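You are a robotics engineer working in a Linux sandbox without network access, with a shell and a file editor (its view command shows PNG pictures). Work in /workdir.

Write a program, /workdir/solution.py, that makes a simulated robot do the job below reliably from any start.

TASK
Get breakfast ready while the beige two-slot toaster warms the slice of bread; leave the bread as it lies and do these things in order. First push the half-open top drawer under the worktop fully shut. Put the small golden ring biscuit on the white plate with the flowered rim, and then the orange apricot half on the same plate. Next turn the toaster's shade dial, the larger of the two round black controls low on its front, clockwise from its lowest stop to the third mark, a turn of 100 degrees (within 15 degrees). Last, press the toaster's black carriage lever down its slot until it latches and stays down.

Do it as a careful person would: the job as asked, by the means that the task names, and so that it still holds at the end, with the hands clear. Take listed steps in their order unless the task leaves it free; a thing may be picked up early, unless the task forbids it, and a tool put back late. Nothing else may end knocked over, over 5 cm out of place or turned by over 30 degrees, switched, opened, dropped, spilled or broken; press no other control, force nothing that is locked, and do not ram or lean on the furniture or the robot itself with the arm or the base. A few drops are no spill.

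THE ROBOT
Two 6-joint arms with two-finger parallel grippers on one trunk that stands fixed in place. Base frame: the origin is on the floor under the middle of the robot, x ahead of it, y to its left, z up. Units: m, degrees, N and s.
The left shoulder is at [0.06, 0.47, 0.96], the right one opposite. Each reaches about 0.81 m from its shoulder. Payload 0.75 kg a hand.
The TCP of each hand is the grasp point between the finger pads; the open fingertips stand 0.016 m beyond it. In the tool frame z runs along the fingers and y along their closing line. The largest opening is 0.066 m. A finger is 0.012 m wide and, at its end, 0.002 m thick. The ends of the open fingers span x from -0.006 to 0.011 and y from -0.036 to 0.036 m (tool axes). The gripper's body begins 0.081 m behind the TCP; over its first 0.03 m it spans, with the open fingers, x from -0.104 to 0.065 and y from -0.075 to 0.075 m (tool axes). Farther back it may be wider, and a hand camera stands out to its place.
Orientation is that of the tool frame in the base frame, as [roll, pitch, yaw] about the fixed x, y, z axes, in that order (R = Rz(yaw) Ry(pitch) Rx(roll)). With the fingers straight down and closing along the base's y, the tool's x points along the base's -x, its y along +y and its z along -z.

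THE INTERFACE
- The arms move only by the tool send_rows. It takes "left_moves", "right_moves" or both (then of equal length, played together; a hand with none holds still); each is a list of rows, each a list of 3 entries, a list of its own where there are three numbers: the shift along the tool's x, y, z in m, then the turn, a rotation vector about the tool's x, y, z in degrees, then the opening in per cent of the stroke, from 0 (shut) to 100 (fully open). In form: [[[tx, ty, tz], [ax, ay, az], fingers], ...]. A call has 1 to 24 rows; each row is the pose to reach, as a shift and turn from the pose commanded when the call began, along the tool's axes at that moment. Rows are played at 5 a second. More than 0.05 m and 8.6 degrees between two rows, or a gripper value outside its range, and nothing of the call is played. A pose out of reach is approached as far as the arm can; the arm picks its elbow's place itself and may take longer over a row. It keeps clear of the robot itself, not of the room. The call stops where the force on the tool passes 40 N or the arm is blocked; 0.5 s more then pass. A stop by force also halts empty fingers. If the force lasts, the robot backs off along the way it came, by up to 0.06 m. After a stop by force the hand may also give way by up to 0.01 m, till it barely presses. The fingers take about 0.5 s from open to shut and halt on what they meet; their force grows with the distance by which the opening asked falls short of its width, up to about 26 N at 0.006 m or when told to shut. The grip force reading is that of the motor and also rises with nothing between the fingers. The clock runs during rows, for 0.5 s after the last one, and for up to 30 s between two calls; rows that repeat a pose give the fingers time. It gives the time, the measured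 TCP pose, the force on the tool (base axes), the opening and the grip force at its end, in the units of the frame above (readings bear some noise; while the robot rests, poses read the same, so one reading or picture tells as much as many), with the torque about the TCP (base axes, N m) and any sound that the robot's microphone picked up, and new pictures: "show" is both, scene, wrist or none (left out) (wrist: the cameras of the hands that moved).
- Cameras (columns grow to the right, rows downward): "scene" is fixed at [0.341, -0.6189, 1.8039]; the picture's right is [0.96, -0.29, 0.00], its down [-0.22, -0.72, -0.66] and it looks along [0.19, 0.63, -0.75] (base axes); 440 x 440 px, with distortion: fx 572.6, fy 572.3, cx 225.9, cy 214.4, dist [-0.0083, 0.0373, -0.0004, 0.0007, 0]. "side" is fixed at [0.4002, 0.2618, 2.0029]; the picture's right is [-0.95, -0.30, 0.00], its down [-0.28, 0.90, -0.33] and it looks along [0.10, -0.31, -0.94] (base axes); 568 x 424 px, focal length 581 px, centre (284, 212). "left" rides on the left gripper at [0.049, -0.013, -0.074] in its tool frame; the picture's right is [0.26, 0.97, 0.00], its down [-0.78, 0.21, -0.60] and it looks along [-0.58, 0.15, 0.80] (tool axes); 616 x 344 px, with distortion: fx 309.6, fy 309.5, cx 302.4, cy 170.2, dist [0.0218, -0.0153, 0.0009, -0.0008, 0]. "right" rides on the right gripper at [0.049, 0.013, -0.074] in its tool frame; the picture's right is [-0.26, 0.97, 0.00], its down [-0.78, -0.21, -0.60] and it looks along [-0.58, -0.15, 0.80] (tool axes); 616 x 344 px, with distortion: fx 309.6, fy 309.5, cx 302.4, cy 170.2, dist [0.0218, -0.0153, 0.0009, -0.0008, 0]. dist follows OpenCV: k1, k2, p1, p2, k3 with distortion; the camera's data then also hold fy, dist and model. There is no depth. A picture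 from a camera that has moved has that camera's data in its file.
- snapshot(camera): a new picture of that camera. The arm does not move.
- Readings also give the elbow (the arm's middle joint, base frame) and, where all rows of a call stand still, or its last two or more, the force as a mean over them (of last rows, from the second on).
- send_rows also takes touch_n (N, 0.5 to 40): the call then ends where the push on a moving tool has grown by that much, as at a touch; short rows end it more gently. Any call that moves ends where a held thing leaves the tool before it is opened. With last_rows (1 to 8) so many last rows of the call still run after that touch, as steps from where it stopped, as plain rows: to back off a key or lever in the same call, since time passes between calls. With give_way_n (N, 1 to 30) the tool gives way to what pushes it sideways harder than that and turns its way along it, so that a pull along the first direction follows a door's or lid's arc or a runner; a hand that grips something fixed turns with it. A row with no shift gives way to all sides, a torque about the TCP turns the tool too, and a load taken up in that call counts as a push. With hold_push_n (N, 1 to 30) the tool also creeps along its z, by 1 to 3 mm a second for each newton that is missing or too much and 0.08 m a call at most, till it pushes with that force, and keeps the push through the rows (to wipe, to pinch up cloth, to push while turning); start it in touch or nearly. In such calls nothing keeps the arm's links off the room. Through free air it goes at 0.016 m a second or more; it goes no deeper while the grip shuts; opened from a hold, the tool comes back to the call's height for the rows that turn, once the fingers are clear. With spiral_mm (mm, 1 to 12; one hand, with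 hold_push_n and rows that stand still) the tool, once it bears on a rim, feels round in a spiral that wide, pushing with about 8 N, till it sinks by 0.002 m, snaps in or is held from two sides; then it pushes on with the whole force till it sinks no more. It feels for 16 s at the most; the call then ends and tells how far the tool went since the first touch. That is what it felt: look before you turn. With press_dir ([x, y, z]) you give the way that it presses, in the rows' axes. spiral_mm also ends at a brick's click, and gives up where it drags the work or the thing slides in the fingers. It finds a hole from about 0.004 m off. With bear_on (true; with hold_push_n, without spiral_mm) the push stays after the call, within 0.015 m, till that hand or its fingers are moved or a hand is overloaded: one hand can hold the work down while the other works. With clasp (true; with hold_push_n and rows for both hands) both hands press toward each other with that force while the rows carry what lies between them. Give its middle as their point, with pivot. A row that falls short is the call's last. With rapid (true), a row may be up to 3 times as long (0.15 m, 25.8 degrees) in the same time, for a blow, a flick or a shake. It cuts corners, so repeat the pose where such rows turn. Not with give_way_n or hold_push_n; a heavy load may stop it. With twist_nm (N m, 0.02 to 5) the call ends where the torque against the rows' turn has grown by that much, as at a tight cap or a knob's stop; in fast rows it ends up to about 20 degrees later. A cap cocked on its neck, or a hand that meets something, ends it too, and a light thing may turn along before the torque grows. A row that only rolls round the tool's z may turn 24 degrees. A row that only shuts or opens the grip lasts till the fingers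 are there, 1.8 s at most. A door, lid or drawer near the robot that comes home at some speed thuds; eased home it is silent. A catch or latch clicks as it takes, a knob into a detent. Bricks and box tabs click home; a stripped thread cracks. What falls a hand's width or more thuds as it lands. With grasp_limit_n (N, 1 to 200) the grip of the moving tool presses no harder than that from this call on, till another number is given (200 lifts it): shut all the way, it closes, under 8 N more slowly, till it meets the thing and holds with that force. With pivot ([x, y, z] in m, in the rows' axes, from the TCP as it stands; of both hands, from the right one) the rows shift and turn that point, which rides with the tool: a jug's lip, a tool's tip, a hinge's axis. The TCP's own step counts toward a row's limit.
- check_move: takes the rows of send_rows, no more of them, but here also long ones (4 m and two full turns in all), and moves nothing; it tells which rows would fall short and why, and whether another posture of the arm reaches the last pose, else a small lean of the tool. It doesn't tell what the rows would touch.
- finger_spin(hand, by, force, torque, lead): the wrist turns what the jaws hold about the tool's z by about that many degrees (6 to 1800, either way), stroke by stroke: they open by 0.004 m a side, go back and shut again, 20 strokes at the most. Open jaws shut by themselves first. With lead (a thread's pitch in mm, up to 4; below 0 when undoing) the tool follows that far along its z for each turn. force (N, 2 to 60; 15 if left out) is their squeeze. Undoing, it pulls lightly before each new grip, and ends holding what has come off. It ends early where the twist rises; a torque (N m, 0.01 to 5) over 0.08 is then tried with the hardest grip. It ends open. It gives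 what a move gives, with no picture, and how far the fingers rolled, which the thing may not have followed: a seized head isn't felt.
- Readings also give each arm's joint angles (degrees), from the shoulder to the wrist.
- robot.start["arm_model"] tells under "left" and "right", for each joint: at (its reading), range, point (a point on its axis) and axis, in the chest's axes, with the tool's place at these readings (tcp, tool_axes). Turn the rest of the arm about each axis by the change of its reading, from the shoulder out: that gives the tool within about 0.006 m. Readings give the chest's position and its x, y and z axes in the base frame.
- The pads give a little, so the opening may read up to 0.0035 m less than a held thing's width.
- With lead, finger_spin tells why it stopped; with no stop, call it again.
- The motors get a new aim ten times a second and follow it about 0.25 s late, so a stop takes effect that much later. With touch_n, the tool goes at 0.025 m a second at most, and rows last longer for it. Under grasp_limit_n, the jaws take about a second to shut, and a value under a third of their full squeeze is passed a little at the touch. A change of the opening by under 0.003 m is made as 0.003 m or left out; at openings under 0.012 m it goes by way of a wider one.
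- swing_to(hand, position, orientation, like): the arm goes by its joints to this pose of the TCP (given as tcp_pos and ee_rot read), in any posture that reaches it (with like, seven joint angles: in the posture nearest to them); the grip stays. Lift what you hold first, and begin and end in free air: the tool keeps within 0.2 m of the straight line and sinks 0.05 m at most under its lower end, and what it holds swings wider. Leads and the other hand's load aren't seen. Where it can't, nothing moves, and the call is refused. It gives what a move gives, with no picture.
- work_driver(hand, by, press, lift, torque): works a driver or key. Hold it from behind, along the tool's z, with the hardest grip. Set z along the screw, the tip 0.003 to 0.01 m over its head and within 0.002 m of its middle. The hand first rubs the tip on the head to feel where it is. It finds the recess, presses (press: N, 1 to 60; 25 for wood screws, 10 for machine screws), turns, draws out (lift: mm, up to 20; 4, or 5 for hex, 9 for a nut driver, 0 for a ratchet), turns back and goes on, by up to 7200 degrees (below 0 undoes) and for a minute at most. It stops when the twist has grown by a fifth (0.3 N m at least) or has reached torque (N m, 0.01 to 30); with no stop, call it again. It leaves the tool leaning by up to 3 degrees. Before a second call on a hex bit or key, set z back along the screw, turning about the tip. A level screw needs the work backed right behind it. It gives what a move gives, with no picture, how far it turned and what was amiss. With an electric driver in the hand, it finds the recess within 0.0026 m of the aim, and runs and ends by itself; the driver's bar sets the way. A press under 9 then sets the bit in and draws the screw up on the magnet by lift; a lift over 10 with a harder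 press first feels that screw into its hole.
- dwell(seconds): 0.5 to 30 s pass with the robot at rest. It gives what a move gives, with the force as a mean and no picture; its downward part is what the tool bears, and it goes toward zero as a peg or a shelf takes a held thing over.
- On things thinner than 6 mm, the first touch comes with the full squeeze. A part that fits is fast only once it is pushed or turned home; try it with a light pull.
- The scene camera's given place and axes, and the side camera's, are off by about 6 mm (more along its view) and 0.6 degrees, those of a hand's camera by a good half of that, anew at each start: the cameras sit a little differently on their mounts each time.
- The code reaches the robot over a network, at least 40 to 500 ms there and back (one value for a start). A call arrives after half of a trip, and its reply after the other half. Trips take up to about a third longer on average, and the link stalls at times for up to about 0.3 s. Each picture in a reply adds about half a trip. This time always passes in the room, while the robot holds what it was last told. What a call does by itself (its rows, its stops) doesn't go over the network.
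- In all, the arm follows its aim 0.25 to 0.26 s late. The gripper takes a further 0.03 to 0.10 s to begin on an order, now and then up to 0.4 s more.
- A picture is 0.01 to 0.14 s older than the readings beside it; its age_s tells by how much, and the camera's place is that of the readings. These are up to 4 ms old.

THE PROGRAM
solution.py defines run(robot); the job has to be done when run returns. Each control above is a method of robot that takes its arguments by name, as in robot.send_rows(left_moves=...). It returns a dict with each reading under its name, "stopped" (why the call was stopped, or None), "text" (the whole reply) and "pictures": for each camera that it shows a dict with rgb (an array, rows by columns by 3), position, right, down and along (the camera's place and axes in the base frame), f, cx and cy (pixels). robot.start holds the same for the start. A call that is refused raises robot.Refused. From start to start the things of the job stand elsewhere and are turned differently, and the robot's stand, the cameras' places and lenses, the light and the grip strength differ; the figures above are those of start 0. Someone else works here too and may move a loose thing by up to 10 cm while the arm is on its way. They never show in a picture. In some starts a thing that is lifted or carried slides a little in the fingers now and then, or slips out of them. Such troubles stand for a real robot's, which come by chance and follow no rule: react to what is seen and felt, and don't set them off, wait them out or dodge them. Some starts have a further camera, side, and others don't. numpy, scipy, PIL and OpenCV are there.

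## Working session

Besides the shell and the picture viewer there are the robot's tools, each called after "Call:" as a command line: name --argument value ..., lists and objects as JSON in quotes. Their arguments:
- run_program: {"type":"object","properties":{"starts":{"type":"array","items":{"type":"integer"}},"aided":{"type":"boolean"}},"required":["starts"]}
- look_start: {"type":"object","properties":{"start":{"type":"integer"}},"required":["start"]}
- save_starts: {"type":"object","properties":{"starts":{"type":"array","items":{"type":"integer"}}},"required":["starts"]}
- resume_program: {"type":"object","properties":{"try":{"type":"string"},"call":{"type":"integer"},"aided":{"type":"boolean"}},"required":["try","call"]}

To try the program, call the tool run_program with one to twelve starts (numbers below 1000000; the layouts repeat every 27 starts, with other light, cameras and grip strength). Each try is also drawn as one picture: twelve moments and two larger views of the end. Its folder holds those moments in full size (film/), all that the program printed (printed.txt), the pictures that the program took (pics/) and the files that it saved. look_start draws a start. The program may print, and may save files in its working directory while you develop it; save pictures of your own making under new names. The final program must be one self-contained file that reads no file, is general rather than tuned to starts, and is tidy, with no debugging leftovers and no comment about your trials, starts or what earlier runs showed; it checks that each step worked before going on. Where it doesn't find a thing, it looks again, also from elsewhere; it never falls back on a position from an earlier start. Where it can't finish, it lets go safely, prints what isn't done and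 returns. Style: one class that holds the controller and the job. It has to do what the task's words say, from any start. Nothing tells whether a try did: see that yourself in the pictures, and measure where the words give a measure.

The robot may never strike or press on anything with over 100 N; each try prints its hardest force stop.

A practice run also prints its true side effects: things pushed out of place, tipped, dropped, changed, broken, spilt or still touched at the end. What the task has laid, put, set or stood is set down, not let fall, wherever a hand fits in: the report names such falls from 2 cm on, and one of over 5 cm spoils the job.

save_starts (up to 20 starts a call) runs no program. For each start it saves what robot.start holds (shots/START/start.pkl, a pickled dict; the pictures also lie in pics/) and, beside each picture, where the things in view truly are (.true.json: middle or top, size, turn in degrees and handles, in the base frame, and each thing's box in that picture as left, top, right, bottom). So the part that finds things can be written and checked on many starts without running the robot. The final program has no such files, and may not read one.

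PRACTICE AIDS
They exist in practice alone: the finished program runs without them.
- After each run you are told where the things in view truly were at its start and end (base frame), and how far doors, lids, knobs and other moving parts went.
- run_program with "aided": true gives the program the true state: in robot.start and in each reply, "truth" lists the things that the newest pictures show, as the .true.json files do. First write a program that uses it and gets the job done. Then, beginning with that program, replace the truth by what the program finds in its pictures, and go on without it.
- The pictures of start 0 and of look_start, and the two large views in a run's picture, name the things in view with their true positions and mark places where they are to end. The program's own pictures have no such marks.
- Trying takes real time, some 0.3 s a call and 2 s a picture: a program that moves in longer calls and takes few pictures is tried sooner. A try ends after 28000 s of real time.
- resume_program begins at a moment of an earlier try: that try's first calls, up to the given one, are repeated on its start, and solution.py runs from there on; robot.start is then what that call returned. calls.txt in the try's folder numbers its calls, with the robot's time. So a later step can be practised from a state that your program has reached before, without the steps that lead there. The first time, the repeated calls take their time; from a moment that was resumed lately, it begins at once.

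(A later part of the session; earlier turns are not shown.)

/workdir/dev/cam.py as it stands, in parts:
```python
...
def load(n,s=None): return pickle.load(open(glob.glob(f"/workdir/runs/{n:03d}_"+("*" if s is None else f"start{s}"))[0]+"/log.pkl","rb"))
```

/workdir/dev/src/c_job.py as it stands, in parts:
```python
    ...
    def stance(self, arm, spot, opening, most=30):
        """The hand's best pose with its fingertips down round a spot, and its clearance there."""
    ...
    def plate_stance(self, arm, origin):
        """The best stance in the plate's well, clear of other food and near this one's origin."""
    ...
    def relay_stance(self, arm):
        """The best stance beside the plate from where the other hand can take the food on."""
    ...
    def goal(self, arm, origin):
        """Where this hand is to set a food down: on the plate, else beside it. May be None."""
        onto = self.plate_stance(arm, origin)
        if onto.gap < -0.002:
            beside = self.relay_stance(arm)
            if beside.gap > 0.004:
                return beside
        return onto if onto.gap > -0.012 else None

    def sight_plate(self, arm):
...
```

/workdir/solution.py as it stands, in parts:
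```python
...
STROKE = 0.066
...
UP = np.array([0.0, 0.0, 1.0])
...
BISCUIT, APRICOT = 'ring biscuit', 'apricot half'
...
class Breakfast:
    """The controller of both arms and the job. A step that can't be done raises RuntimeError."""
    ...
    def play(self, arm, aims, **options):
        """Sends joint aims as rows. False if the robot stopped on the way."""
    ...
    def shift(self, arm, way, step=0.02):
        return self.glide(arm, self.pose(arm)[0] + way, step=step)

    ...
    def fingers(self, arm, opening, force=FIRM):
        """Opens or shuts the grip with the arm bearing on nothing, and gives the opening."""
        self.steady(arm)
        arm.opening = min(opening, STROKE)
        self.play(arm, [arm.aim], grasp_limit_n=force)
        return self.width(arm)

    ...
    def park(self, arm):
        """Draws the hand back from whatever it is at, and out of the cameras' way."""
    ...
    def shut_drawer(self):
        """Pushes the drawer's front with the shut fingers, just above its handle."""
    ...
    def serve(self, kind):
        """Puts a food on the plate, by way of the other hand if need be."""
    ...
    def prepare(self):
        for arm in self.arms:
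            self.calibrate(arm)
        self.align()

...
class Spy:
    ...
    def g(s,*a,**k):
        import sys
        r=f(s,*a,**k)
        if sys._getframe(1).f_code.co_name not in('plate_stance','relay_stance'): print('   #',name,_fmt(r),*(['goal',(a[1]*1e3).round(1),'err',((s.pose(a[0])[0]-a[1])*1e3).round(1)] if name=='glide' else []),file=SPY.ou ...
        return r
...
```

Call:
run_program --starts '[217,980,326,2690,2363,2472]' --aided true

```text
start 217: the program ran to its end; ended at 130 s after 124 calls; force stops 0; side effects: none; picture: runs/034_start217/film.png
truly, at the start (base frame, m): top right sink run drawer middle [0.732, -0.256, 0.778], slid to 0.09 (shut 0.0, open 0.475); ring biscuit middle [0.599, 0.232, 0.915], turned -132.0 degrees; floral plate middle [0.66, 0.05, 0.92], turned 90.0 degrees; apricot half middle [0.608, -0.163, 0.918], turned 50.0 degrees; toaster browning dial middle [0.692, -0.2, 0.948], turned to 0.0 degrees (shut 0.0, open 250.0); toaster lever middle [0.801, -0.17, 1.036], slid to -0.0 (shut 0.0, open 0.076); tongs middle [0.635, 0.456, 0.925], turned 90.0 degrees
truly, at the end (base frame, m): top right sink run drawer middle [0.822, -0.256, 0.778], slid to 0.0 (shut 0.0, open 0.475); ring biscuit middle [0.599, 0.232, 0.915], turned -132.0 degrees; floral plate middle [0.66, 0.05, 0.92], turned 90.0 degrees; apricot half middle [0.609, -0.163, 0.918], turned 48.0 degrees; toaster browning dial middle [0.692, -0.2, 0.948], turned to 0.0 degrees (shut 0.0, open 250.0); toaster lever middle [0.801, -0.17, 1.036], slid to -0.0 (shut 0.0, open 0.076); tongs middle [0.635, 0.456, 0.925], turned 90.0 degrees
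truly, parts that move: top right sink run drawer slides from 0 (shut) to 475 (open) mm: 90 at the start, 0 to 90 on the way, 0 at the end; toaster browning dial turns from 0 (shut) to 250 (open) degrees: 0 at the start, 0 to 0 on the way, 0 at the end; toaster lever slides from 0 (shut) to 76 (open) mm: -0 at the start, -0 to -0 on the way, -0 at the end; right hot plate heat dial turns from 210 (shut) to 0 (open) degrees: 210 at the start, 210 to 210 on the way, 210 at the end; waffle iron switch slides from 0 (shut) to 14 (open) mm: -0 at the start, -0 to -0 on the way, -0 at the end; toaster cancel button slides from 0 (shut) to 2 (open) mm: -0 at the start, -0 to -0 on the way, -0 at the end; waffle iron lid turns from 0 (shut) to 102 (open) degrees: -0 at the start, -0 to -0 on the way, -0 at the end; blender speed dial turns from 0 (shut) to 120 (open) degrees: 0 at the start, 0 to 0 on the way, 0 at the end
6:6.0N/30.6 8:5.9N/30.6 8:6.0N/30.6

start 980: the program ran to its end; ended at 152 s after 125 calls; force stops 0; side effects: none; picture: runs/034_start980/film.png
truly, at the start (base frame, m): top right sink run drawer middle [0.732, -0.256, 0.778], slid to 0.09 (shut 0.0, open 0.475); ring biscuit middle [0.671, 0.229, 0.915], turned 20.0 degrees; floral plate middle [0.66, 0.05, 0.92], turned 90.0 degrees; apricot half middle [0.612, -0.096, 0.918], turned -159.0 degrees; toaster browning dial middle [0.692, -0.2, 0.948], turned to 0.0 degrees (shut 0.0, open 250.0); toaster lever middle [0.801, -0.17, 1.036], slid to -0.0 (shut 0.0, open 0.076); tongs middle [0.635, 0.456, 0.925], turned 90.0 degrees
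truly, at the end (base frame, m): top right sink run drawer middle [0.822, -0.256, 0.778], slid to 0.0 (shut 0.0, open 0.475); ring biscuit middle [0.671, 0.229, 0.915], turned 20.0 degrees; floral plate middle [0.66, 0.05, 0.92], turned 90.0 degrees; apricot half middle [0.613, -0.095, 0.918], turned -159.0 degrees; toaster browning dial middle [0.692, -0.2, 0.948], turned to 0.0 degrees (shut 0.0, open 250.0); toaster lever middle [0.801, -0.17, 1.036], slid to -0.0 (shut 0.0, open 0.076); tongs middle [0.635, 0.456, 0.925], turned 90.0 degrees
truly, parts that move: top right sink run drawer slides from 0 (shut) to 475 (open) mm: 90 at the start, 0 to 90 on the way, 0 at the end; toaster browning dial turns from 0 (shut) to 250 (open) degrees: 0 at the start, 0 to 0 on the way, 0 at the end; toaster lever slides from 0 (shut) to 76 (open) mm: -0 at the start, -0 to -0 on the way, -0 at the end; right hot plate heat dial turns from 210 (shut) to 0 (open) degrees: 210 at the start, 210 to 210 on the way, 210 at the end; waffle iron switch slides from 0 (shut) to 14 (open) mm: -0 at the start, -0 to -0 on the way, -0 at the end; toaster cancel button slides from 0 (shut) to 2 (open) mm: -0 at the start, -0 to -0 on the way, -0 at the end; waffle iron lid turns from 0 (shut) to 102 (open) degrees: -0 at the start, -0 to -0 on the way, -0 at the end; blender speed dial turns from 0 (shut) to 120 (open) degrees: 0 at the start, 0 to 0 on the way, 0 at the end
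6:4.7N/31.6 8:5.9N/31.3 10:7.8N/30.6 10:7.4N/30.6

start 326: the program ran to its end; ended at 141 s after 125 calls; force stops 0; side effects: none; picture: runs/034_start326/film.png
truly, at the start (base frame, m): top right sink run drawer middle [0.732, -0.206, 0.778], slid to 0.09 (shut 0.0, open 0.475); ring biscuit middle [0.722, 0.274, 0.915], turned 103.0 degrees; floral plate middle [0.66, 0.1, 0.92], turned 90.0 degrees; apricot half middle [0.627, -0.11, 0.918], turned -158.0 degrees; toaster browning dial middle [0.692, -0.15, 0.948], turned to 0.0 degrees (shut 0.0, open 250.0); toaster lever middle [0.801, -0.12, 1.036], slid to -0.0 (shut 0.0, open 0.076); tongs middle [0.635, 0.506, 0.925], turned 90.0 degrees
truly, at the end (base frame, m): top right sink run drawer middle [0.822, -0.206, 0.778], slid to 0.0001 (shut 0.0, open 0.475); ring biscuit middle [0.722, 0.274, 0.915], turned 103.0 degrees; floral plate middle [0.66, 0.1, 0.92], turned 90.0 degrees; apricot half middle [0.628, -0.109, 0.918], turned -158.0 degrees; toaster browning dial middle [0.692, -0.15, 0.948], turned to 0.0 degrees (shut 0.0, open 250.0); toaster lever middle [0.801, -0.12, 1.036], slid to -0.0 (shut 0.0, open 0.076); tongs middle [0.635, 0.506, 0.925], turned 90.0 degrees
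truly, parts that move: top right sink run drawer slides from 0 (shut) to 475 (open) mm: 90 at the start, 0.1 to 90 on the way, 0.1 at the end; toaster browning dial turns from 0 (shut) to 250 (open) degrees: 0 at the start, 0 to 0 on the way, 0 at the end; toaster lever slides from 0 (shut) to 76 (open) mm: -0 at the start, -0 to -0 on the way, -0 at the end; right hot plate heat dial turns from 210 (shut) to 0 (open) degrees: 210 at the start, 210 to 210 on the way, 210 at the end; waffle iron switch slides from 0 (shut) to 14 (open) mm: -0 at the start, -0 to -0 on the way, -0 at the end; toaster cancel button slides from 0 (shut) to 2 (open) mm: -0 at the start, -0 to -0 on the way, -0 at the end; waffle iron lid turns from 0 (shut) to 102 (open) degrees: -0 at the start, -0 to -0 on the way, -0 at the end; blender speed dial turns from 0 (shut) to 120 (open) degrees: 0 at the start, 0 to 0 on the way, 0 at the end
6:4.9N/32.0 8:6.9N/31.6 10:8.3N/31.2 12:10.9N/30.8 12:10.6N/30.8

start 2690: the program ran to its end; ended at 155 s after 127 calls; force stops 0; side effects: apricot half broken; picture: runs/034_start2690/film.png
truly, at the start (base frame, m): top right sink run drawer middle [0.732, -0.206, 0.778], slid to 0.09 (shut 0.0, open 0.475); ring biscuit middle [0.716, 0.329, 0.915], turned 45.0 degrees; floral plate middle [0.66, 0.1, 0.92], turned 90.0 degrees; apricot half middle [0.637, -0.138, 0.918], turned 17.0 degrees; toaster browning dial middle [0.692, -0.15, 0.948], turned to 0.0 degrees (shut 0.0, open 250.0); toaster lever middle [0.801, -0.12, 1.036], slid to -0.0 (shut 0.0, open 0.076); tongs middle [0.635, 0.506, 0.925], turned 90.0 degrees
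truly, at the end (base frame, m): top right sink run drawer middle [0.822, -0.206, 0.778], slid to 0.0 (shut 0.0, open 0.475); ring biscuit middle [0.716, 0.329, 0.915], turned 45.0 degrees; floral plate middle [0.66, 0.1, 0.92], turned 90.0 degrees; apricot half middle [0.639, -0.136, 0.918], turned 17.0 degrees; toaster browning dial middle [0.692, -0.15, 0.948], turned to 0.0 degrees (shut 0.0, open 250.0); toaster lever middle [0.801, -0.12, 1.036], slid to -0.0 (shut 0.0, open 0.076); tongs middle [0.635, 0.506, 0.925], turned 90.0 degrees
truly, parts that move: top right sink run drawer slides from 0 (shut) to 475 (open) mm: 90 at the start, 0 to 90 on the way, 0 at the end; toaster browning dial turns from 0 (shut) to 250 (open) degrees: 0 at the start, 0 to 0 on the way, 0 at the end; toaster lever slides from 0 (shut) to 76 (open) mm: -0 at the start, -0 to -0 on the way, -0 at the end; right hot plate heat dial turns from 210 (shut) to 0 (open) degrees: 210 at the start, 210 to 210 on the way, 210 at the end; waffle iron switch slides from 0 (shut) to 14 (open) mm: -0 at the start, -0 to -0 on the way, -0 at the end; waffle iron lid turns from 0 (shut) to 102 (open) degrees: -0 at the start, -0 to -0 on the way, -0 at the end; toaster cancel button slides from 0 (shut) to 2 (open) mm: -0 at the start, -0 to -0 on the way, -0 at the end; blender speed dial turns from 0 (shut) to 120 (open) degrees: 0 at the start, 0 to 0 on the way, 0 at the end
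6:4.7N/31.9 8:5.6N/31.6 10:8.3N/31.1 12:9.7N/30.0 14:11.8N/28.4 14:11.3N/28.4

start 2363: the program ran to its end; ended at 164 s after 128 calls; force stops 0; side effects: apricot half broken; picture: runs/034_start2363/film.png
truly, at the start (base frame, m): top right sink run drawer middle [0.732, -0.206, 0.778], slid to 0.09 (shut 0.0, open 0.475); ring biscuit middle [0.606, 0.32, 0.915], turned 127.0 degrees; floral plate middle [0.66, 0.1, 0.92], turned 90.0 degrees; apricot half middle [0.602, -0.093, 0.918], turned 31.0 degrees; toaster browning dial middle [0.692, -0.15, 0.948], turned to 0.0 degrees (shut 0.0, open 250.0); toaster lever middle [0.801, -0.12, 1.036], slid to -0.0 (shut 0.0, open 0.076); tongs middle [0.635, 0.506, 0.925], turned 90.0 degrees
truly, at the end (base frame, m): top right sink run drawer middle [0.822, -0.206, 0.778], slid to 0.0 (shut 0.0, open 0.475); ring biscuit middle [0.606, 0.32, 0.915], turned 127.0 degrees; floral plate middle [0.66, 0.1, 0.92], turned 90.0 degrees; apricot half middle [0.601, -0.094, 0.918], turned 29.0 degrees; toaster browning dial middle [0.692, -0.15, 0.948], turned to 0.0 degrees (shut 0.0, open 250.0); toaster lever middle [0.801, -0.12, 1.036], slid to -0.0 (shut 0.0, open 0.076); tongs middle [0.635, 0.506, 0.925], turned 90.0 degrees
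truly, parts that move: top right sink run drawer slides from 0 (shut) to 475 (open) mm: 90 at the start, 0 to 90 on the way, 0 at the end; toaster browning dial turns from 0 (shut) to 250 (open) degrees: 0 at the start, 0 to 0 on the way, 0 at the end; toaster lever slides from 0 (shut) to 76 (open) mm: -0 at the start, -0 to -0 on the way, -0 at the end; right hot plate heat dial turns from 210 (shut) to 0 (open) degrees: 210 at the start, 210 to 210 on the way, 210 at the end; waffle iron switch slides from 0 (shut) to 14 (open) mm: -0 at the start, -0 to -0 on the way, -0 at the end; waffle iron lid turns from 0 (shut) to 102 (open) degrees: -0 at the start, -0 to -0 on the way, -0 at the end; toaster cancel button slides from 0 (shut) to 2 (open) mm: -0 at the start, -0 to -0 on the way, -0 at the end; blender speed dial turns from 0 (shut) to 120 (open) degrees: 0 at the start, 0 to 0 on the way, 0 at the end
6:4.4N/35.4 8:5.5N/35.0 10:7.7N/34.3 12:10.0N/32.3 14:12.0N/30.8 16:14.2N/28.1 16:13.9N/27.9

start 2472: the program ran to its end; ended at 155 s after 129 calls; force stops 0; side effects: apricot half broken; picture: runs/034_start2472/film.png
truly, at the start (base frame, m): top right sink run drawer middle [0.732, -0.206, 0.778], slid to 0.09 (shut 0.0, open 0.475); ring biscuit middle [0.635, 0.269, 0.915], turned 160.0 degrees; floral plate middle [0.66, 0.1, 0.92], turned 90.0 degrees; apricot half middle [0.613, -0.057, 0.918], turned -93.0 degrees; toaster browning dial middle [0.692, -0.15, 0.948], turned to 0.0 degrees (shut 0.0, open 250.0); toaster lever middle [0.801, -0.12, 1.036], slid to -0.0 (shut 0.0, open 0.076); tongs middle [0.635, 0.506, 0.925], turned 90.0 degrees
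truly, at the end (base frame, m): top right sink run drawer middle [0.822, -0.206, 0.778], slid to 0.0 (shut 0.0, open 0.475); ring biscuit middle [0.635, 0.269, 0.915], turned 160.0 degrees; floral plate middle [0.66, 0.1, 0.92], turned 90.0 degrees; apricot half middle [0.614, -0.059, 0.918], turned -93.0 degrees; toaster browning dial middle [0.692, -0.15, 0.948], turned to 0.0 degrees (shut 0.0, open 250.0); toaster lever middle [0.801, -0.12, 1.036], slid to -0.0 (shut 0.0, open 0.076); tongs middle [0.635, 0.506, 0.925], turned 90.0 degrees
truly, parts that move: top right sink run drawer slides from 0 (shut) to 475 (open) mm: 90 at the start, 0 to 90 on the way, 0 at the end; toaster browning dial turns from 0 (shut) to 250 (open) degrees: 0 at the start, 0 to 0 on the way, 0 at the end; toaster lever slides from 0 (shut) to 76 (open) mm: -0 at the start, -0 to -0 on the way, -0 at the end; right hot plate heat dial turns from 210 (shut) to 0 (open) degrees: 210 at the start, 210 to 210 on the way, 210 at the end; waffle iron switch slides from 0 (shut) to 14 (open) mm: -0 at the start, -0 to -0 on the way, -0 at the end; toaster cancel button slides from 0 (shut) to 2 (open) mm: -0 at the start, -0 to -0 on the way, -0 at the end; waffle iron lid turns from 0 (shut) to 102 (open) degrees: -0 at the start, -0 to -0 on the way, -0 at the end; blender speed dial turns from 0 (shut) to 120 (open) degrees: 0 at the start, 0 to 0 on the way, 0 at the end
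6:4.0N/34.6 8:6.5N/33.9 10:8.2N/33.1 12:10.1N/30.7 14:11.7N/28.3 16:13.4N/26.1 18:16.0N/23.4 18:15.2N/22.5
```

```bash
cd /workdir/dev; cat > exp_grip3.py <<'EOF'

class Done(Exception): pass
def _repeat(s,arm,stance):
    yaw=[t for t in s.robot.start['truth'] if t['name']==APRICOT][0]['yaw']
    lim={50:4,-159:4,-158:4,17:2.5,31:2.5,-93:2.5}[round(yaw)]
    out=[]
    for k in range(30):
        s.fingers(arm,0.05+0.016*((k*0.37)%1),lim)
        arm.opening=0
        s.play(arm,[arm.aim],grasp_limit_n=lim)
        seq=[(s.state[arm.name+'_gripper_width'],s.state[arm.name+'_finger_force'])]
        for _ in range(2):
            s.play(arm,[arm.aim]); seq.append((s.state[arm.name+'_gripper_width'],s.state[arm.name+'_finger_force']))
        out.append(seq)
    out=np.array(out)
    print('limit',lim); print('w0',*np.round(out[:,0,0]*1e3,1)); print('f0',*out[:,0,1]); print('w2',*np.round(out[:,2,0]*1e3,1)); print('f2',*out[:,2,1])
    s.fingers(arm,STROKE); arm.load=None; s.shift(arm,0.04*UP); s.park(arm)
    raise Done
Breakfast.carry=_repeat
def experiment(job):
    job.prepare(); job.shut_drawer()
    try: job.serve(APRICOT)
    except Done: pass
EOF
cat src/*.py hook.py exp_grip3.py > ../solution.py
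```

```text
(no output)
```

Call:
run_program --starts '[217,980,326,2690,2363,2472]' --aided true

```text
start 217: the program ran to its end; ended at 349 s after 270 calls; force stops 0; side effects: none; picture: runs/035_start217/film.png
truly, at the start (base frame, m): top right sink run drawer middle [0.732, -0.256, 0.778], slid to 0.09 (shut 0.0, open 0.475); ring biscuit middle [0.599, 0.232, 0.915], turned -132.0 degrees; floral plate middle [0.66, 0.05, 0.92], turned 90.0 degrees; apricot half middle [0.608, -0.163, 0.918], turned 50.0 degrees; toaster browning dial middle [0.692, -0.2, 0.948], turned to 0.0 degrees (shut 0.0, open 250.0); toaster lever middle [0.801, -0.17, 1.036], slid to -0.0 (shut 0.0, open 0.076); tongs middle [0.635, 0.456, 0.925], turned 90.0 degrees
truly, at the end (base frame, m): top right sink run drawer middle [0.822, -0.256, 0.778], slid to 0.0 (shut 0.0, open 0.475); ring biscuit middle [0.599, 0.232, 0.915], turned -132.0 degrees; floral plate middle [0.66, 0.05, 0.92], turned 90.0 degrees; apricot half middle [0.603, -0.17, 0.918], turned 47.0 degrees; toaster browning dial middle [0.692, -0.2, 0.948], turned to 0.0 degrees (shut 0.0, open 250.0); toaster lever middle [0.801, -0.17, 1.036], slid to -0.0 (shut 0.0, open 0.076); tongs middle [0.635, 0.456, 0.925], turned 90.0 degrees
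truly, parts that move: top right sink run drawer slides from 0 (shut) to 475 (open) mm: 90 at the start, 0 to 90 on the way, 0 at the end; toaster browning dial turns from 0 (shut) to 250 (open) degrees: 0 at the start, 0 to 0 on the way, 0 at the end; toaster lever slides from 0 (shut) to 76 (open) mm: -0 at the start, -0 to -0 on the way, -0 at the end; right hot plate heat dial turns from 210 (shut) to 0 (open) degrees: 210 at the start, 210 to 210 on the way, 210 at the end; waffle iron switch slides from 0 (shut) to 14 (open) mm: -0 at the start, -0 to -0 on the way, -0 at the end; toaster cancel button slides from 0 (shut) to 2 (open) mm: -0 at the start, -0 to -0 on the way, -0 at the end; waffle iron lid turns from 0 (shut) to 102 (open) degrees: -0 at the start, -0 to -0 on the way, -0 at the end; blender speed dial turns from 0 (shut) to 120 (open) degrees: 0 at the start, 0 to 0 on the way, 0 at the end
limit 4
w0 31.4 31.2 31.0 31.2 0.0 0.0 0.0 0.0 0.0 0.0 0.0 0.0 0.0 0.0 0.0 0.0 0.0 0.0 0.0 0.2 0.0 0.0 0.8 0.0 0.0 0.0 0.0 0.0 0.0 0.0
f0 3.0 8.6 7.9 3.2 3.1 21.5 0.1 4.0 6.8 6.0 21.6 0.1 6.7 2.6 12.8 14.2 21.6 0.0 0.1 0.0 1.4 12.3 0.0 20.9 14.0 3.6 21.2 4.6 13.8 14.5
w2 31.2 31.2 31.2 31.2 0.0 0.0 0.0 0.0 0.0 0.0 0.0 0.0 0.0 0.0 0.0 0.0 0.0 0.0 0.0 0.2 0.0 0.0 0.8 0.0 0.0 0.0 0.0 0.0 0.0 0.0
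f2 3.1 3.4 3.1 3.4 2.4 21.2 0.0 4.3 6.5 5.8 21.8 0.1 6.4 3.0 12.8 14.4 21.1 0.1 0.1 0.1 2.0 12.3 0.0 20.6 13.5 3.6 21.3 4.9 13.4 14.6

start 980: the program ran to its end; ended at 391 s after 270 calls; force stops 0; side effects: none; picture: runs/035_start980/film.png
truly, at the start (base frame, m): top right sink run drawer middle [0.732, -0.256, 0.778], slid to 0.09 (shut 0.0, open 0.475); ring biscuit middle [0.671, 0.229, 0.915], turned 20.0 degrees; floral plate middle [0.66, 0.05, 0.92], turned 90.0 degrees; apricot half middle [0.612, -0.096, 0.918], turned -159.0 degrees; toaster browning dial middle [0.692, -0.2, 0.948], turned to 0.0 degrees (shut 0.0, open 250.0); toaster lever middle [0.801, -0.17, 1.036], slid to -0.0 (shut 0.0, open 0.076); tongs middle [0.635, 0.456, 0.925], turned 90.0 degrees
truly, at the end (base frame, m): top right sink run drawer middle [0.822, -0.256, 0.778], slid to 0.0 (shut 0.0, open 0.475); ring biscuit middle [0.671, 0.229, 0.915], turned 20.0 degrees; floral plate middle [0.66, 0.05, 0.92], turned 90.0 degrees; apricot half middle [0.613, -0.097, 0.918], turned -165.0 degrees; toaster browning dial middle [0.692, -0.2, 0.948], turned to 0.0 degrees (shut 0.0, open 250.0); toaster lever middle [0.801, -0.17, 1.036], slid to -0.0 (shut 0.0, open 0.076); tongs middle [0.635, 0.456, 0.925], turned 90.0 degrees
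truly, parts that move: top right sink run drawer slides from 0 (shut) to 475 (open) mm: 90 at the start, 0 to 90 on the way, 0 at the end; toaster browning dial turns from 0 (shut) to 250 (open) degrees: 0 at the start, 0 to 0 on the way, 0 at the end; toaster lever slides from 0 (shut) to 76 (open) mm: -0 at the start, -0 to -0 on the way, -0 at the end; right hot plate heat dial turns from 210 (shut) to 0 (open) degrees: 210 at the start, 210 to 210 on the way, 210 at the end; waffle iron switch slides from 0 (shut) to 14 (open) mm: -0 at the start, -0 to -0 on the way, -0 at the end; toaster cancel button slides from 0 (shut) to 2 (open) mm: -0 at the start, -0 to -0 on the way, -0 at the end; waffle iron lid turns from 0 (shut) to 102 (open) degrees: -0 at the start, -0 to -0 on the way, -0 at the end; blender speed dial turns from 0 (shut) to 120 (open) degrees: 0 at the start, 0 to 0 on the way, 0 at the end
limit 4
w0 30.3 29.6 30.1 29.6 29.8 29.8 29.8 0.0 0.0 0.0 0.3 0.0 0.0 0.0 0.0 0.0 0.0 0.0 0.0 0.0 0.0 0.0 0.0 0.0 0.0 0.9 0.0 0.0 0.0 0.0
f0 1.7 3.2 4.2 10.4 4.2 4.0 3.6 0.0 8.7 0.1 0.0 0.1 0.9 0.0 20.8 22.9 16.1 2.5 0.2 6.7 19.1 15.6 0.0 0.1 18.1 0.1 10.0 7.0 18.4 15.9
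w2 30.4 29.9 29.9 29.8 29.8 29.8 29.9 0.0 0.0 0.0 0.3 0.0 0.0 0.0 0.0 0.0 0.0 0.0 0.0 0.0 0.0 0.0 0.0 0.0 0.0 0.9 0.0 0.0 0.0 0.0
f2 4.3 4.7 4.7 3.9 3.7 4.3 3.5 0.0 9.0 0.0 0.0 0.0 0.8 0.1 19.0 22.9 16.7 2.4 0.0 6.3 19.3 15.7 0.0 0.0 18.2 0.0 9.9 7.7 18.2 16.6

start 326: the program ran to its end; ended at 361 s after 270 calls; force stops 0; side effects: none; picture: runs/035_start326/film.png
truly, at the start (base frame, m): top right sink run drawer middle [0.732, -0.206, 0.778], slid to 0.09 (shut 0.0, open 0.475); ring biscuit middle [0.722, 0.274, 0.915], turned 103.0 degrees; floral plate middle [0.66, 0.1, 0.92], turned 90.0 degrees; apricot half middle [0.627, -0.11, 0.918], turned -158.0 degrees; toaster browning dial middle [0.692, -0.15, 0.948], turned to 0.0 degrees (shut 0.0, open 250.0); toaster lever middle [0.801, -0.12, 1.036], slid to -0.0 (shut 0.0, open 0.076); tongs middle [0.635, 0.506, 0.925], turned 90.0 degrees
truly, at the end (base frame, m): top right sink run drawer middle [0.822, -0.206, 0.778], slid to 0.0001 (shut 0.0, open 0.475); ring biscuit middle [0.722, 0.274, 0.915], turned 103.0 degrees; floral plate middle [0.66, 0.1, 0.92], turned 90.0 degrees; apricot half middle [0.627, -0.106, 0.918], turned -156.0 degrees; toaster browning dial middle [0.692, -0.15, 0.948], turned to 0.0 degrees (shut 0.0, open 250.0); toaster lever middle [0.801, -0.12, 1.036], slid to -0.0 (shut 0.0, open 0.076); tongs middle [0.635, 0.506, 0.925], turned 90.0 degrees
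truly, parts that move: top right sink run drawer slides from 0 (shut) to 475 (open) mm: 90 at the start, 0.1 to 90 on the way, 0.1 at the end; toaster browning dial turns from 0 (shut) to 250 (open) degrees: 0 at the start, 0 to 0 on the way, 0 at the end; toaster lever slides from 0 (shut) to 76 (open) mm: -0 at the start, -0 to -0 on the way, -0 at the end; right hot plate heat dial turns from 210 (shut) to 0 (open) degrees: 210 at the start, 210 to 210 on the way, 210 at the end; waffle iron switch slides from 0 (shut) to 14 (open) mm: -0 at the start, -0 to -0 on the way, -0 at the end; toaster cancel button slides from 0 (shut) to 2 (open) mm: -0 at the start, -0 to -0 on the way, -0 at the end; waffle iron lid turns from 0 (shut) to 102 (open) degrees: -0 at the start, -0 to -0 on the way, -0 at the end; blender speed dial turns from 0 (shut) to 120 (open) degrees: 0 at the start, 0 to 0 on the way, 0 at the end
limit 4
w0 32.8 32.6 32.4 32.2 32.0 32.2 32.2 31.8 0.4 0.0 0.0 0.0 0.0 0.0 0.0 0.0 0.0 0.0 0.0 0.0 0.0 0.0 0.0 0.0 0.0 0.0 0.0 0.0 0.0 0.0
f0 3.1 2.8 3.1 3.4 3.9 3.2 7.3 3.4 1.3 18.1 0.0 1.5 0.0 0.6 18.2 14.8 18.0 0.1 16.9 12.2 8.7 8.2 18.5 17.6 17.8 5.8 8.0 4.1 18.1 17.7
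w2 32.8 32.6 32.4 32.2 32.0 32.2 31.8 31.8 0.4 0.0 0.0 0.0 0.0 0.0 0.0 0.0 0.0 0.0 0.0 0.0 0.0 0.0 0.0 0.0 0.0 0.0 0.0 0.0 0.0 0.0
f2 3.2 3.3 2.9 3.6 3.4 3.3 3.2 3.6 0.1 18.0 0.0 1.5 0.2 0.6 18.1 14.2 17.8 0.0 16.7 12.2 8.1 8.5 18.7 18.5 17.9 6.3 8.3 4.0 18.0 18.2

start 2690: the program ran to its end; ended at 385 s after 270 calls; force stops 0; side effects: none; picture: runs/035_start2690/film.png
truly, at the start (base frame, m): top right sink run drawer middle [0.732, -0.206, 0.778], slid to 0.09 (shut 0.0, open 0.475); ring biscuit middle [0.716, 0.329, 0.915], turned 45.0 degrees; floral plate middle [0.66, 0.1, 0.92], turned 90.0 degrees; apricot half middle [0.637, -0.138, 0.918], turned 17.0 degrees; toaster browning dial middle [0.692, -0.15, 0.948], turned to 0.0 degrees (shut 0.0, open 250.0); toaster lever middle [0.801, -0.12, 1.036], slid to -0.0 (shut 0.0, open 0.076); tongs middle [0.635, 0.506, 0.925], turned 90.0 degrees
truly, at the end (base frame, m): top right sink run drawer middle [0.822, -0.206, 0.778], slid to 0.0 (shut 0.0, open 0.475); ring biscuit middle [0.716, 0.329, 0.915], turned 45.0 degrees; floral plate middle [0.66, 0.1, 0.92], turned 90.0 degrees; apricot half middle [0.64, -0.137, 0.918], turned 12.0 degrees; toaster browning dial middle [0.692, -0.15, 0.948], turned to 0.0 degrees (shut 0.0, open 250.0); toaster lever middle [0.801, -0.12, 1.036], slid to -0.0 (shut 0.0, open 0.076); tongs middle [0.635, 0.506, 0.925], turned 90.0 degrees
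truly, parts that move: top right sink run drawer slides from 0 (shut) to 475 (open) mm: 90 at the start, 0 to 90 on the way, 0 at the end; toaster browning dial turns from 0 (shut) to 250 (open) degrees: 0 at the start, 0 to 0 on the way, 0 at the end; toaster lever slides from 0 (shut) to 76 (open) mm: -0 at the start, -0 to -0 on the way, -0 at the end; right hot plate heat dial turns from 210 (shut) to 0 (open) degrees: 210 at the start, 210 to 210 on the way, 210 at the end; waffle iron switch slides from 0 (shut) to 14 (open) mm: -0 at the start, -0 to -0 on the way, -0 at the end; waffle iron lid turns from 0 (shut) to 102 (open) degrees: -0 at the start, -0 to -0 on the way, -0 at the end; toaster cancel button slides from 0 (shut) to 2 (open) mm: -0 at the start, -0 to -0 on the way, -0 at the end; blender speed dial turns from 0 (shut) to 120 (open) degrees: 0 at the start, 0 to 0 on the way, 0 at the end
limit 2.5
w0 30.8 32.1 32.1 31.9 31.6 30.8 27.0 0.0 0.0 0.0 0.0 0.3 0.0 0.0 0.0 0.0 0.0 0.8 0.0 0.0 0.0 0.0 0.0 0.8 0.0 0.8 0.0 0.0 0.0 0.0
f0 3.7 2.8 3.2 2.4 1.4 4.0 5.7 14.3 15.1 0.1 25.3 0.0 1.5 11.1 21.0 20.9 15.9 0.1 0.1 7.7 16.0 22.3 24.3 0.0 16.9 0.0 2.1 6.7 25.8 25.6
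w2 31.3 32.1 32.1 31.9 31.6 30.8 26.5 0.0 0.0 0.0 0.0 0.3 0.0 0.0 0.0 0.0 0.0 0.8 0.0 0.0 0.0 0.0 0.0 0.8 0.0 0.8 0.0 0.0 0.0 0.0
f2 4.2 3.1 2.8 2.2 2.2 4.1 4.2 14.7 15.3 0.1 25.8 0.1 0.8 10.6 21.7 20.7 16.9 0.0 0.0 8.2 15.9 22.2 24.3 0.1 15.9 0.1 3.0 6.7 25.9 25.8

start 2363: the program ran to its end; ended at 354 s after 269 calls; force stops 0; side effects: none; picture: runs/035_start2363/film.png
truly, at the start (base frame, m): top right sink run drawer middle [0.732, -0.206, 0.778], slid to 0.09 (shut 0.0, open 0.475); ring biscuit middle [0.606, 0.32, 0.915], turned 127.0 degrees; floral plate middle [0.66, 0.1, 0.92], turned 90.0 degrees; apricot half middle [0.602, -0.093, 0.918], turned 31.0 degrees; toaster browning dial middle [0.692, -0.15, 0.948], turned to 0.0 degrees (shut 0.0, open 250.0); toaster lever middle [0.801, -0.12, 1.036], slid to -0.0 (shut 0.0, open 0.076); tongs middle [0.635, 0.506, 0.925], turned 90.0 degrees
truly, at the end (base frame, m): top right sink run drawer middle [0.822, -0.206, 0.778], slid to 0.0 (shut 0.0, open 0.475); ring biscuit middle [0.606, 0.32, 0.915], turned 127.0 degrees; floral plate middle [0.66, 0.1, 0.92], turned 90.0 degrees; apricot half middle [0.61, -0.087, 0.918], turned 19.0 degrees; toaster browning dial middle [0.692, -0.15, 0.948], turned to 0.0 degrees (shut 0.0, open 250.0); toaster lever middle [0.801, -0.12, 1.036], slid to -0.0 (shut 0.0, open 0.076); tongs middle [0.635, 0.506, 0.925], turned 90.0 degrees
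truly, parts that move: top right sink run drawer slides from 0 (shut) to 475 (open) mm: 90 at the start, 0 to 90 on the way, 0 at the end; toaster browning dial turns from 0 (shut) to 250 (open) degrees: 0 at the start, 0 to 0 on the way, 0 at the end; toaster lever slides from 0 (shut) to 76 (open) mm: -0 at the start, -0 to -0 on the way, -0 at the end; right hot plate heat dial turns from 210 (shut) to 0 (open) degrees: 210 at the start, 210 to 210 on the way, 210 at the end; waffle iron switch slides from 0 (shut) to 14 (open) mm: -0 at the start, -0 to -0 on the way, -0 at the end; waffle iron lid turns from 0 (shut) to 102 (open) degrees: -0 at the start, -0 to -0 on the way, -0 at the end; toaster cancel button slides from 0 (shut) to 2 (open) mm: -0 at the start, -0 to -0 on the way, -0 at the end; blender speed dial turns from 0 (shut) to 120 (open) degrees: 0 at the start, 0 to 0 on the way, 0 at the end
limit 2.5
w0 34.8 34.8 35.4 35.7 34.5 36.2 35.4 35.4 35.5 35.4 34.2 33.5 35.4 34.7 34.3 34.2 34.7 33.7 33.5 32.8 34.3 33.5 34.2 33.8 33.7 33.0 34.3 33.8 34.5 33.0
f0 3.2 3.6 8.2 9.6 0.4 11.6 2.3 3.1 2.9 8.0 9.3 8.6 2.0 8.5 2.8 2.2 1.8 2.5 3.1 4.0 1.4 3.3 2.5 2.9 3.0 2.0 2.1 2.7 1.7 3.2
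w2 35.4 35.2 35.4 35.0 34.8 35.4 35.4 35.5 35.5 34.3 34.7 33.8 35.4 33.7 34.3 34.2 34.7 33.7 33.5 33.0 34.0 33.3 34.0 33.8 33.7 33.3 34.3 33.8 34.5 33.3
f2 4.6 4.7 3.9 4.2 4.1 3.0 2.9 3.0 3.0 4.6 4.5 4.9 1.6 4.2 2.6 2.5 1.5 3.1 3.0 4.6 2.0 3.6 1.8 2.3 3.5 3.7 1.9 2.9 1.4 4.1

start 2472: the program ran to its end; ended at 353 s after 271 calls; force stops 0; side effects: none; picture: runs/035_start2472/film.png
truly, at the start (base frame, m): top right sink run drawer middle [0.732, -0.206, 0.778], slid to 0.09 (shut 0.0, open 0.475); ring biscuit middle [0.635, 0.269, 0.915], turned 160.0 degrees; floral plate middle [0.66, 0.1, 0.92], turned 90.0 degrees; apricot half middle [0.613, -0.057, 0.918], turned -93.0 degrees; toaster browning dial middle [0.692, -0.15, 0.948], turned to 0.0 degrees (shut 0.0, open 250.0); toaster lever middle [0.801, -0.12, 1.036], slid to -0.0 (shut 0.0, open 0.076); tongs middle [0.635, 0.506, 0.925], turned 90.0 degrees
truly, at the end (base frame, m): top right sink run drawer middle [0.822, -0.206, 0.778], slid to 0.0 (shut 0.0, open 0.475); ring biscuit middle [0.635, 0.269, 0.915], turned 160.0 degrees; floral plate middle [0.66, 0.1, 0.92], turned 90.0 degrees; apricot half middle [0.611, -0.067, 0.918], turned -85.0 degrees; toaster browning dial middle [0.692, -0.15, 0.948], turned to 0.0 degrees (shut 0.0, open 250.0); toaster lever middle [0.801, -0.12, 1.036], slid to -0.0 (shut 0.0, open 0.076); tongs middle [0.635, 0.506, 0.925], turned 90.0 degrees
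truly, parts that move: top right sink run drawer slides from 0 (shut) to 475 (open) mm: 90 at the start, 0 to 90 on the way, 0 at the end; toaster browning dial turns from 0 (shut) to 250 (open) degrees: 0 at the start, 0 to 0 on the way, 0 at the end; toaster lever slides from 0 (shut) to 76 (open) mm: -0 at the start, -0 to -0 on the way, -0 at the end; right hot plate heat dial turns from 210 (shut) to 0 (open) degrees: 210 at the start, 210 to 210 on the way, 210 at the end; waffle iron switch slides from 0 (shut) to 14 (open) mm: -0 at the start, -0 to -0 on the way, -0 at the end; toaster cancel button slides from 0 (shut) to 2 (open) mm: -0 at the start, -0 to -0 on the way, -0 at the end; waffle iron lid turns from 0 (shut) to 102 (open) degrees: -0 at the start, -0 to -0 on the way, -0 at the end; blender speed dial turns from 0 (shut) to 120 (open) degrees: 0 at the start, 0 to 0 on the way, 0 at the end
limit 2.5
w0 35.6 34.8 35.1 34.3 34.5 34.3 35.4 34.3 35.0 34.5 34.6 33.3 33.8 32.9 34.1 34.6 34.1 33.7 33.5 33.0 32.8 0.6 0.0 0.0 0.0 0.0 0.0 0.0 0.0 0.0
f0 2.7 2.8 2.8 9.7 3.2 2.4 1.4 3.0 1.1 2.9 2.1 7.4 2.6 5.5 2.2 1.1 2.1 1.8 2.0 3.3 7.2 0.0 0.0 0.0 23.2 11.5 5.8 6.6 18.9 20.5
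w2 35.6 34.8 35.1 34.1 34.5 34.3 34.1 34.3 35.0 34.5 34.6 33.5 33.8 33.4 34.1 33.3 34.1 33.7 33.5 33.0 29.5 0.6 0.0 0.0 0.0 0.0 0.0 0.0 0.0 0.0
f2 2.6 3.3 2.7 4.4 2.2 3.2 3.1 3.4 2.0 3.2 2.4 3.8 2.6 3.8 2.2 3.3 2.9 2.1 2.5 3.2 1.8 0.1 0.0 0.1 24.3 11.5 6.3 6.9 18.4 21.2
```

```bash
cd /workdir/dev; python3 - <<'EOF'
p='src/c_job.py'; t=open(p).read()
old='''        onto = self.plate_stance(arm, origin)
        if onto.gap < -0.002:
            beside = self.relay_stance(arm)
            if beside.gap > 0.004:
                return beside
        return onto if onto.gap > -0.012 else None
'''
new='''        onto, beside = self.plate_stance(arm, origin), self.relay_stance(arm)
        choices = (onto, -0.002), (beside, 0.004), (onto, -0.012), (beside, -0.003)
        return next((stance for stance, least_gap in choices if stance.gap > least_gap), None)
'''
assert old in t
open(p,'w').write(t.replace(old,new))
EOF
cat > t54.py <<'EOF'
import pickle,types,time,numpy as np
src=''.join(open('/workdir/dev/src/'+f).read() for f in ('a_head.py','b_find.py','c_job.py'))
S=types.ModuleType('S'); exec(src,S.__dict__)
class R: start=pickle.load(open('/workdir/shots/0/start.pkl','rb'))
j=S.Breakfast(R); j.toaster=S.Record(dial=np.array([0.698,-0.15,0.948]),inward=np.array([1.,0,0])); j.taken=[np.array([-0.018,0.029,0])]
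for edge,p in ((0.582,(0.666,0.098)),(0.584,(0.666,0.098)),(0.578,(0.68,0.07)),(0.578,(0.70,0.05)),(0.578,(0.66,0.05))):
    j.edge=edge; j.plate=np.r_[p,0.931]
    for arm in j.arms:
        t=time.time(); g=j.goal(arm,np.array([0.6,-0.11,0.91])); print(edge,p,arm.name,None if g is None else (g.spot.round(3),round(g.gap,4)),round(time.time()-t,1))
EOF
python3 t54.py; cd ..; cat dev/src/*.py > solution.py; python3 -c "import solution"; rm -rf __pycache__; awk 'length>100' solution.py | wc -l; md5sum solution.py; cp -r dev/src dev/src_v36
```

```text
0.582 (0.666, 0.098) left (array([0.672, 0.066, 0.915]), np.float64(0.0078)) 0.9
0.582 (0.666, 0.098) right (array([ 0.61 , -0.062,  0.91 ]), np.float64(0.0082)) 1.6
0.584 (0.666, 0.098) left (array([0.672, 0.066, 0.915]), np.float64(0.0078)) 1.6
0.584 (0.666, 0.098) right (array([ 0.612, -0.052,  0.91 ]), np.float64(0.0032)) 1.5
0.578 (0.68, 0.07) left (array([0.658, 0.032, 0.915]), np.float64(-0.0014)) 1.6
0.578 (0.68, 0.07) right (array([0.658, 0.032, 0.915]), np.float64(-0.0078)) 1.2
0.578 (0.7, 0.05) left (array([0.678, 0.012, 0.915]), np.float64(-0.0046)) 0.7
0.578 (0.7, 0.05) right (array([ 0.606, -0.07 ,  0.91 ]), np.float64(-0.0006)) 0.9
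0.578 (0.66, 0.05) left (array([0.638, 0.012, 0.915]), np.float64(-0.0014)) 0.8
0.578 (0.66, 0.05) right (array([0.638, 0.012, 0.915]), np.float64(0.0005)) 0.8
0
482de4a289f9c2ab9afc298fd725dccb  solution.py
```

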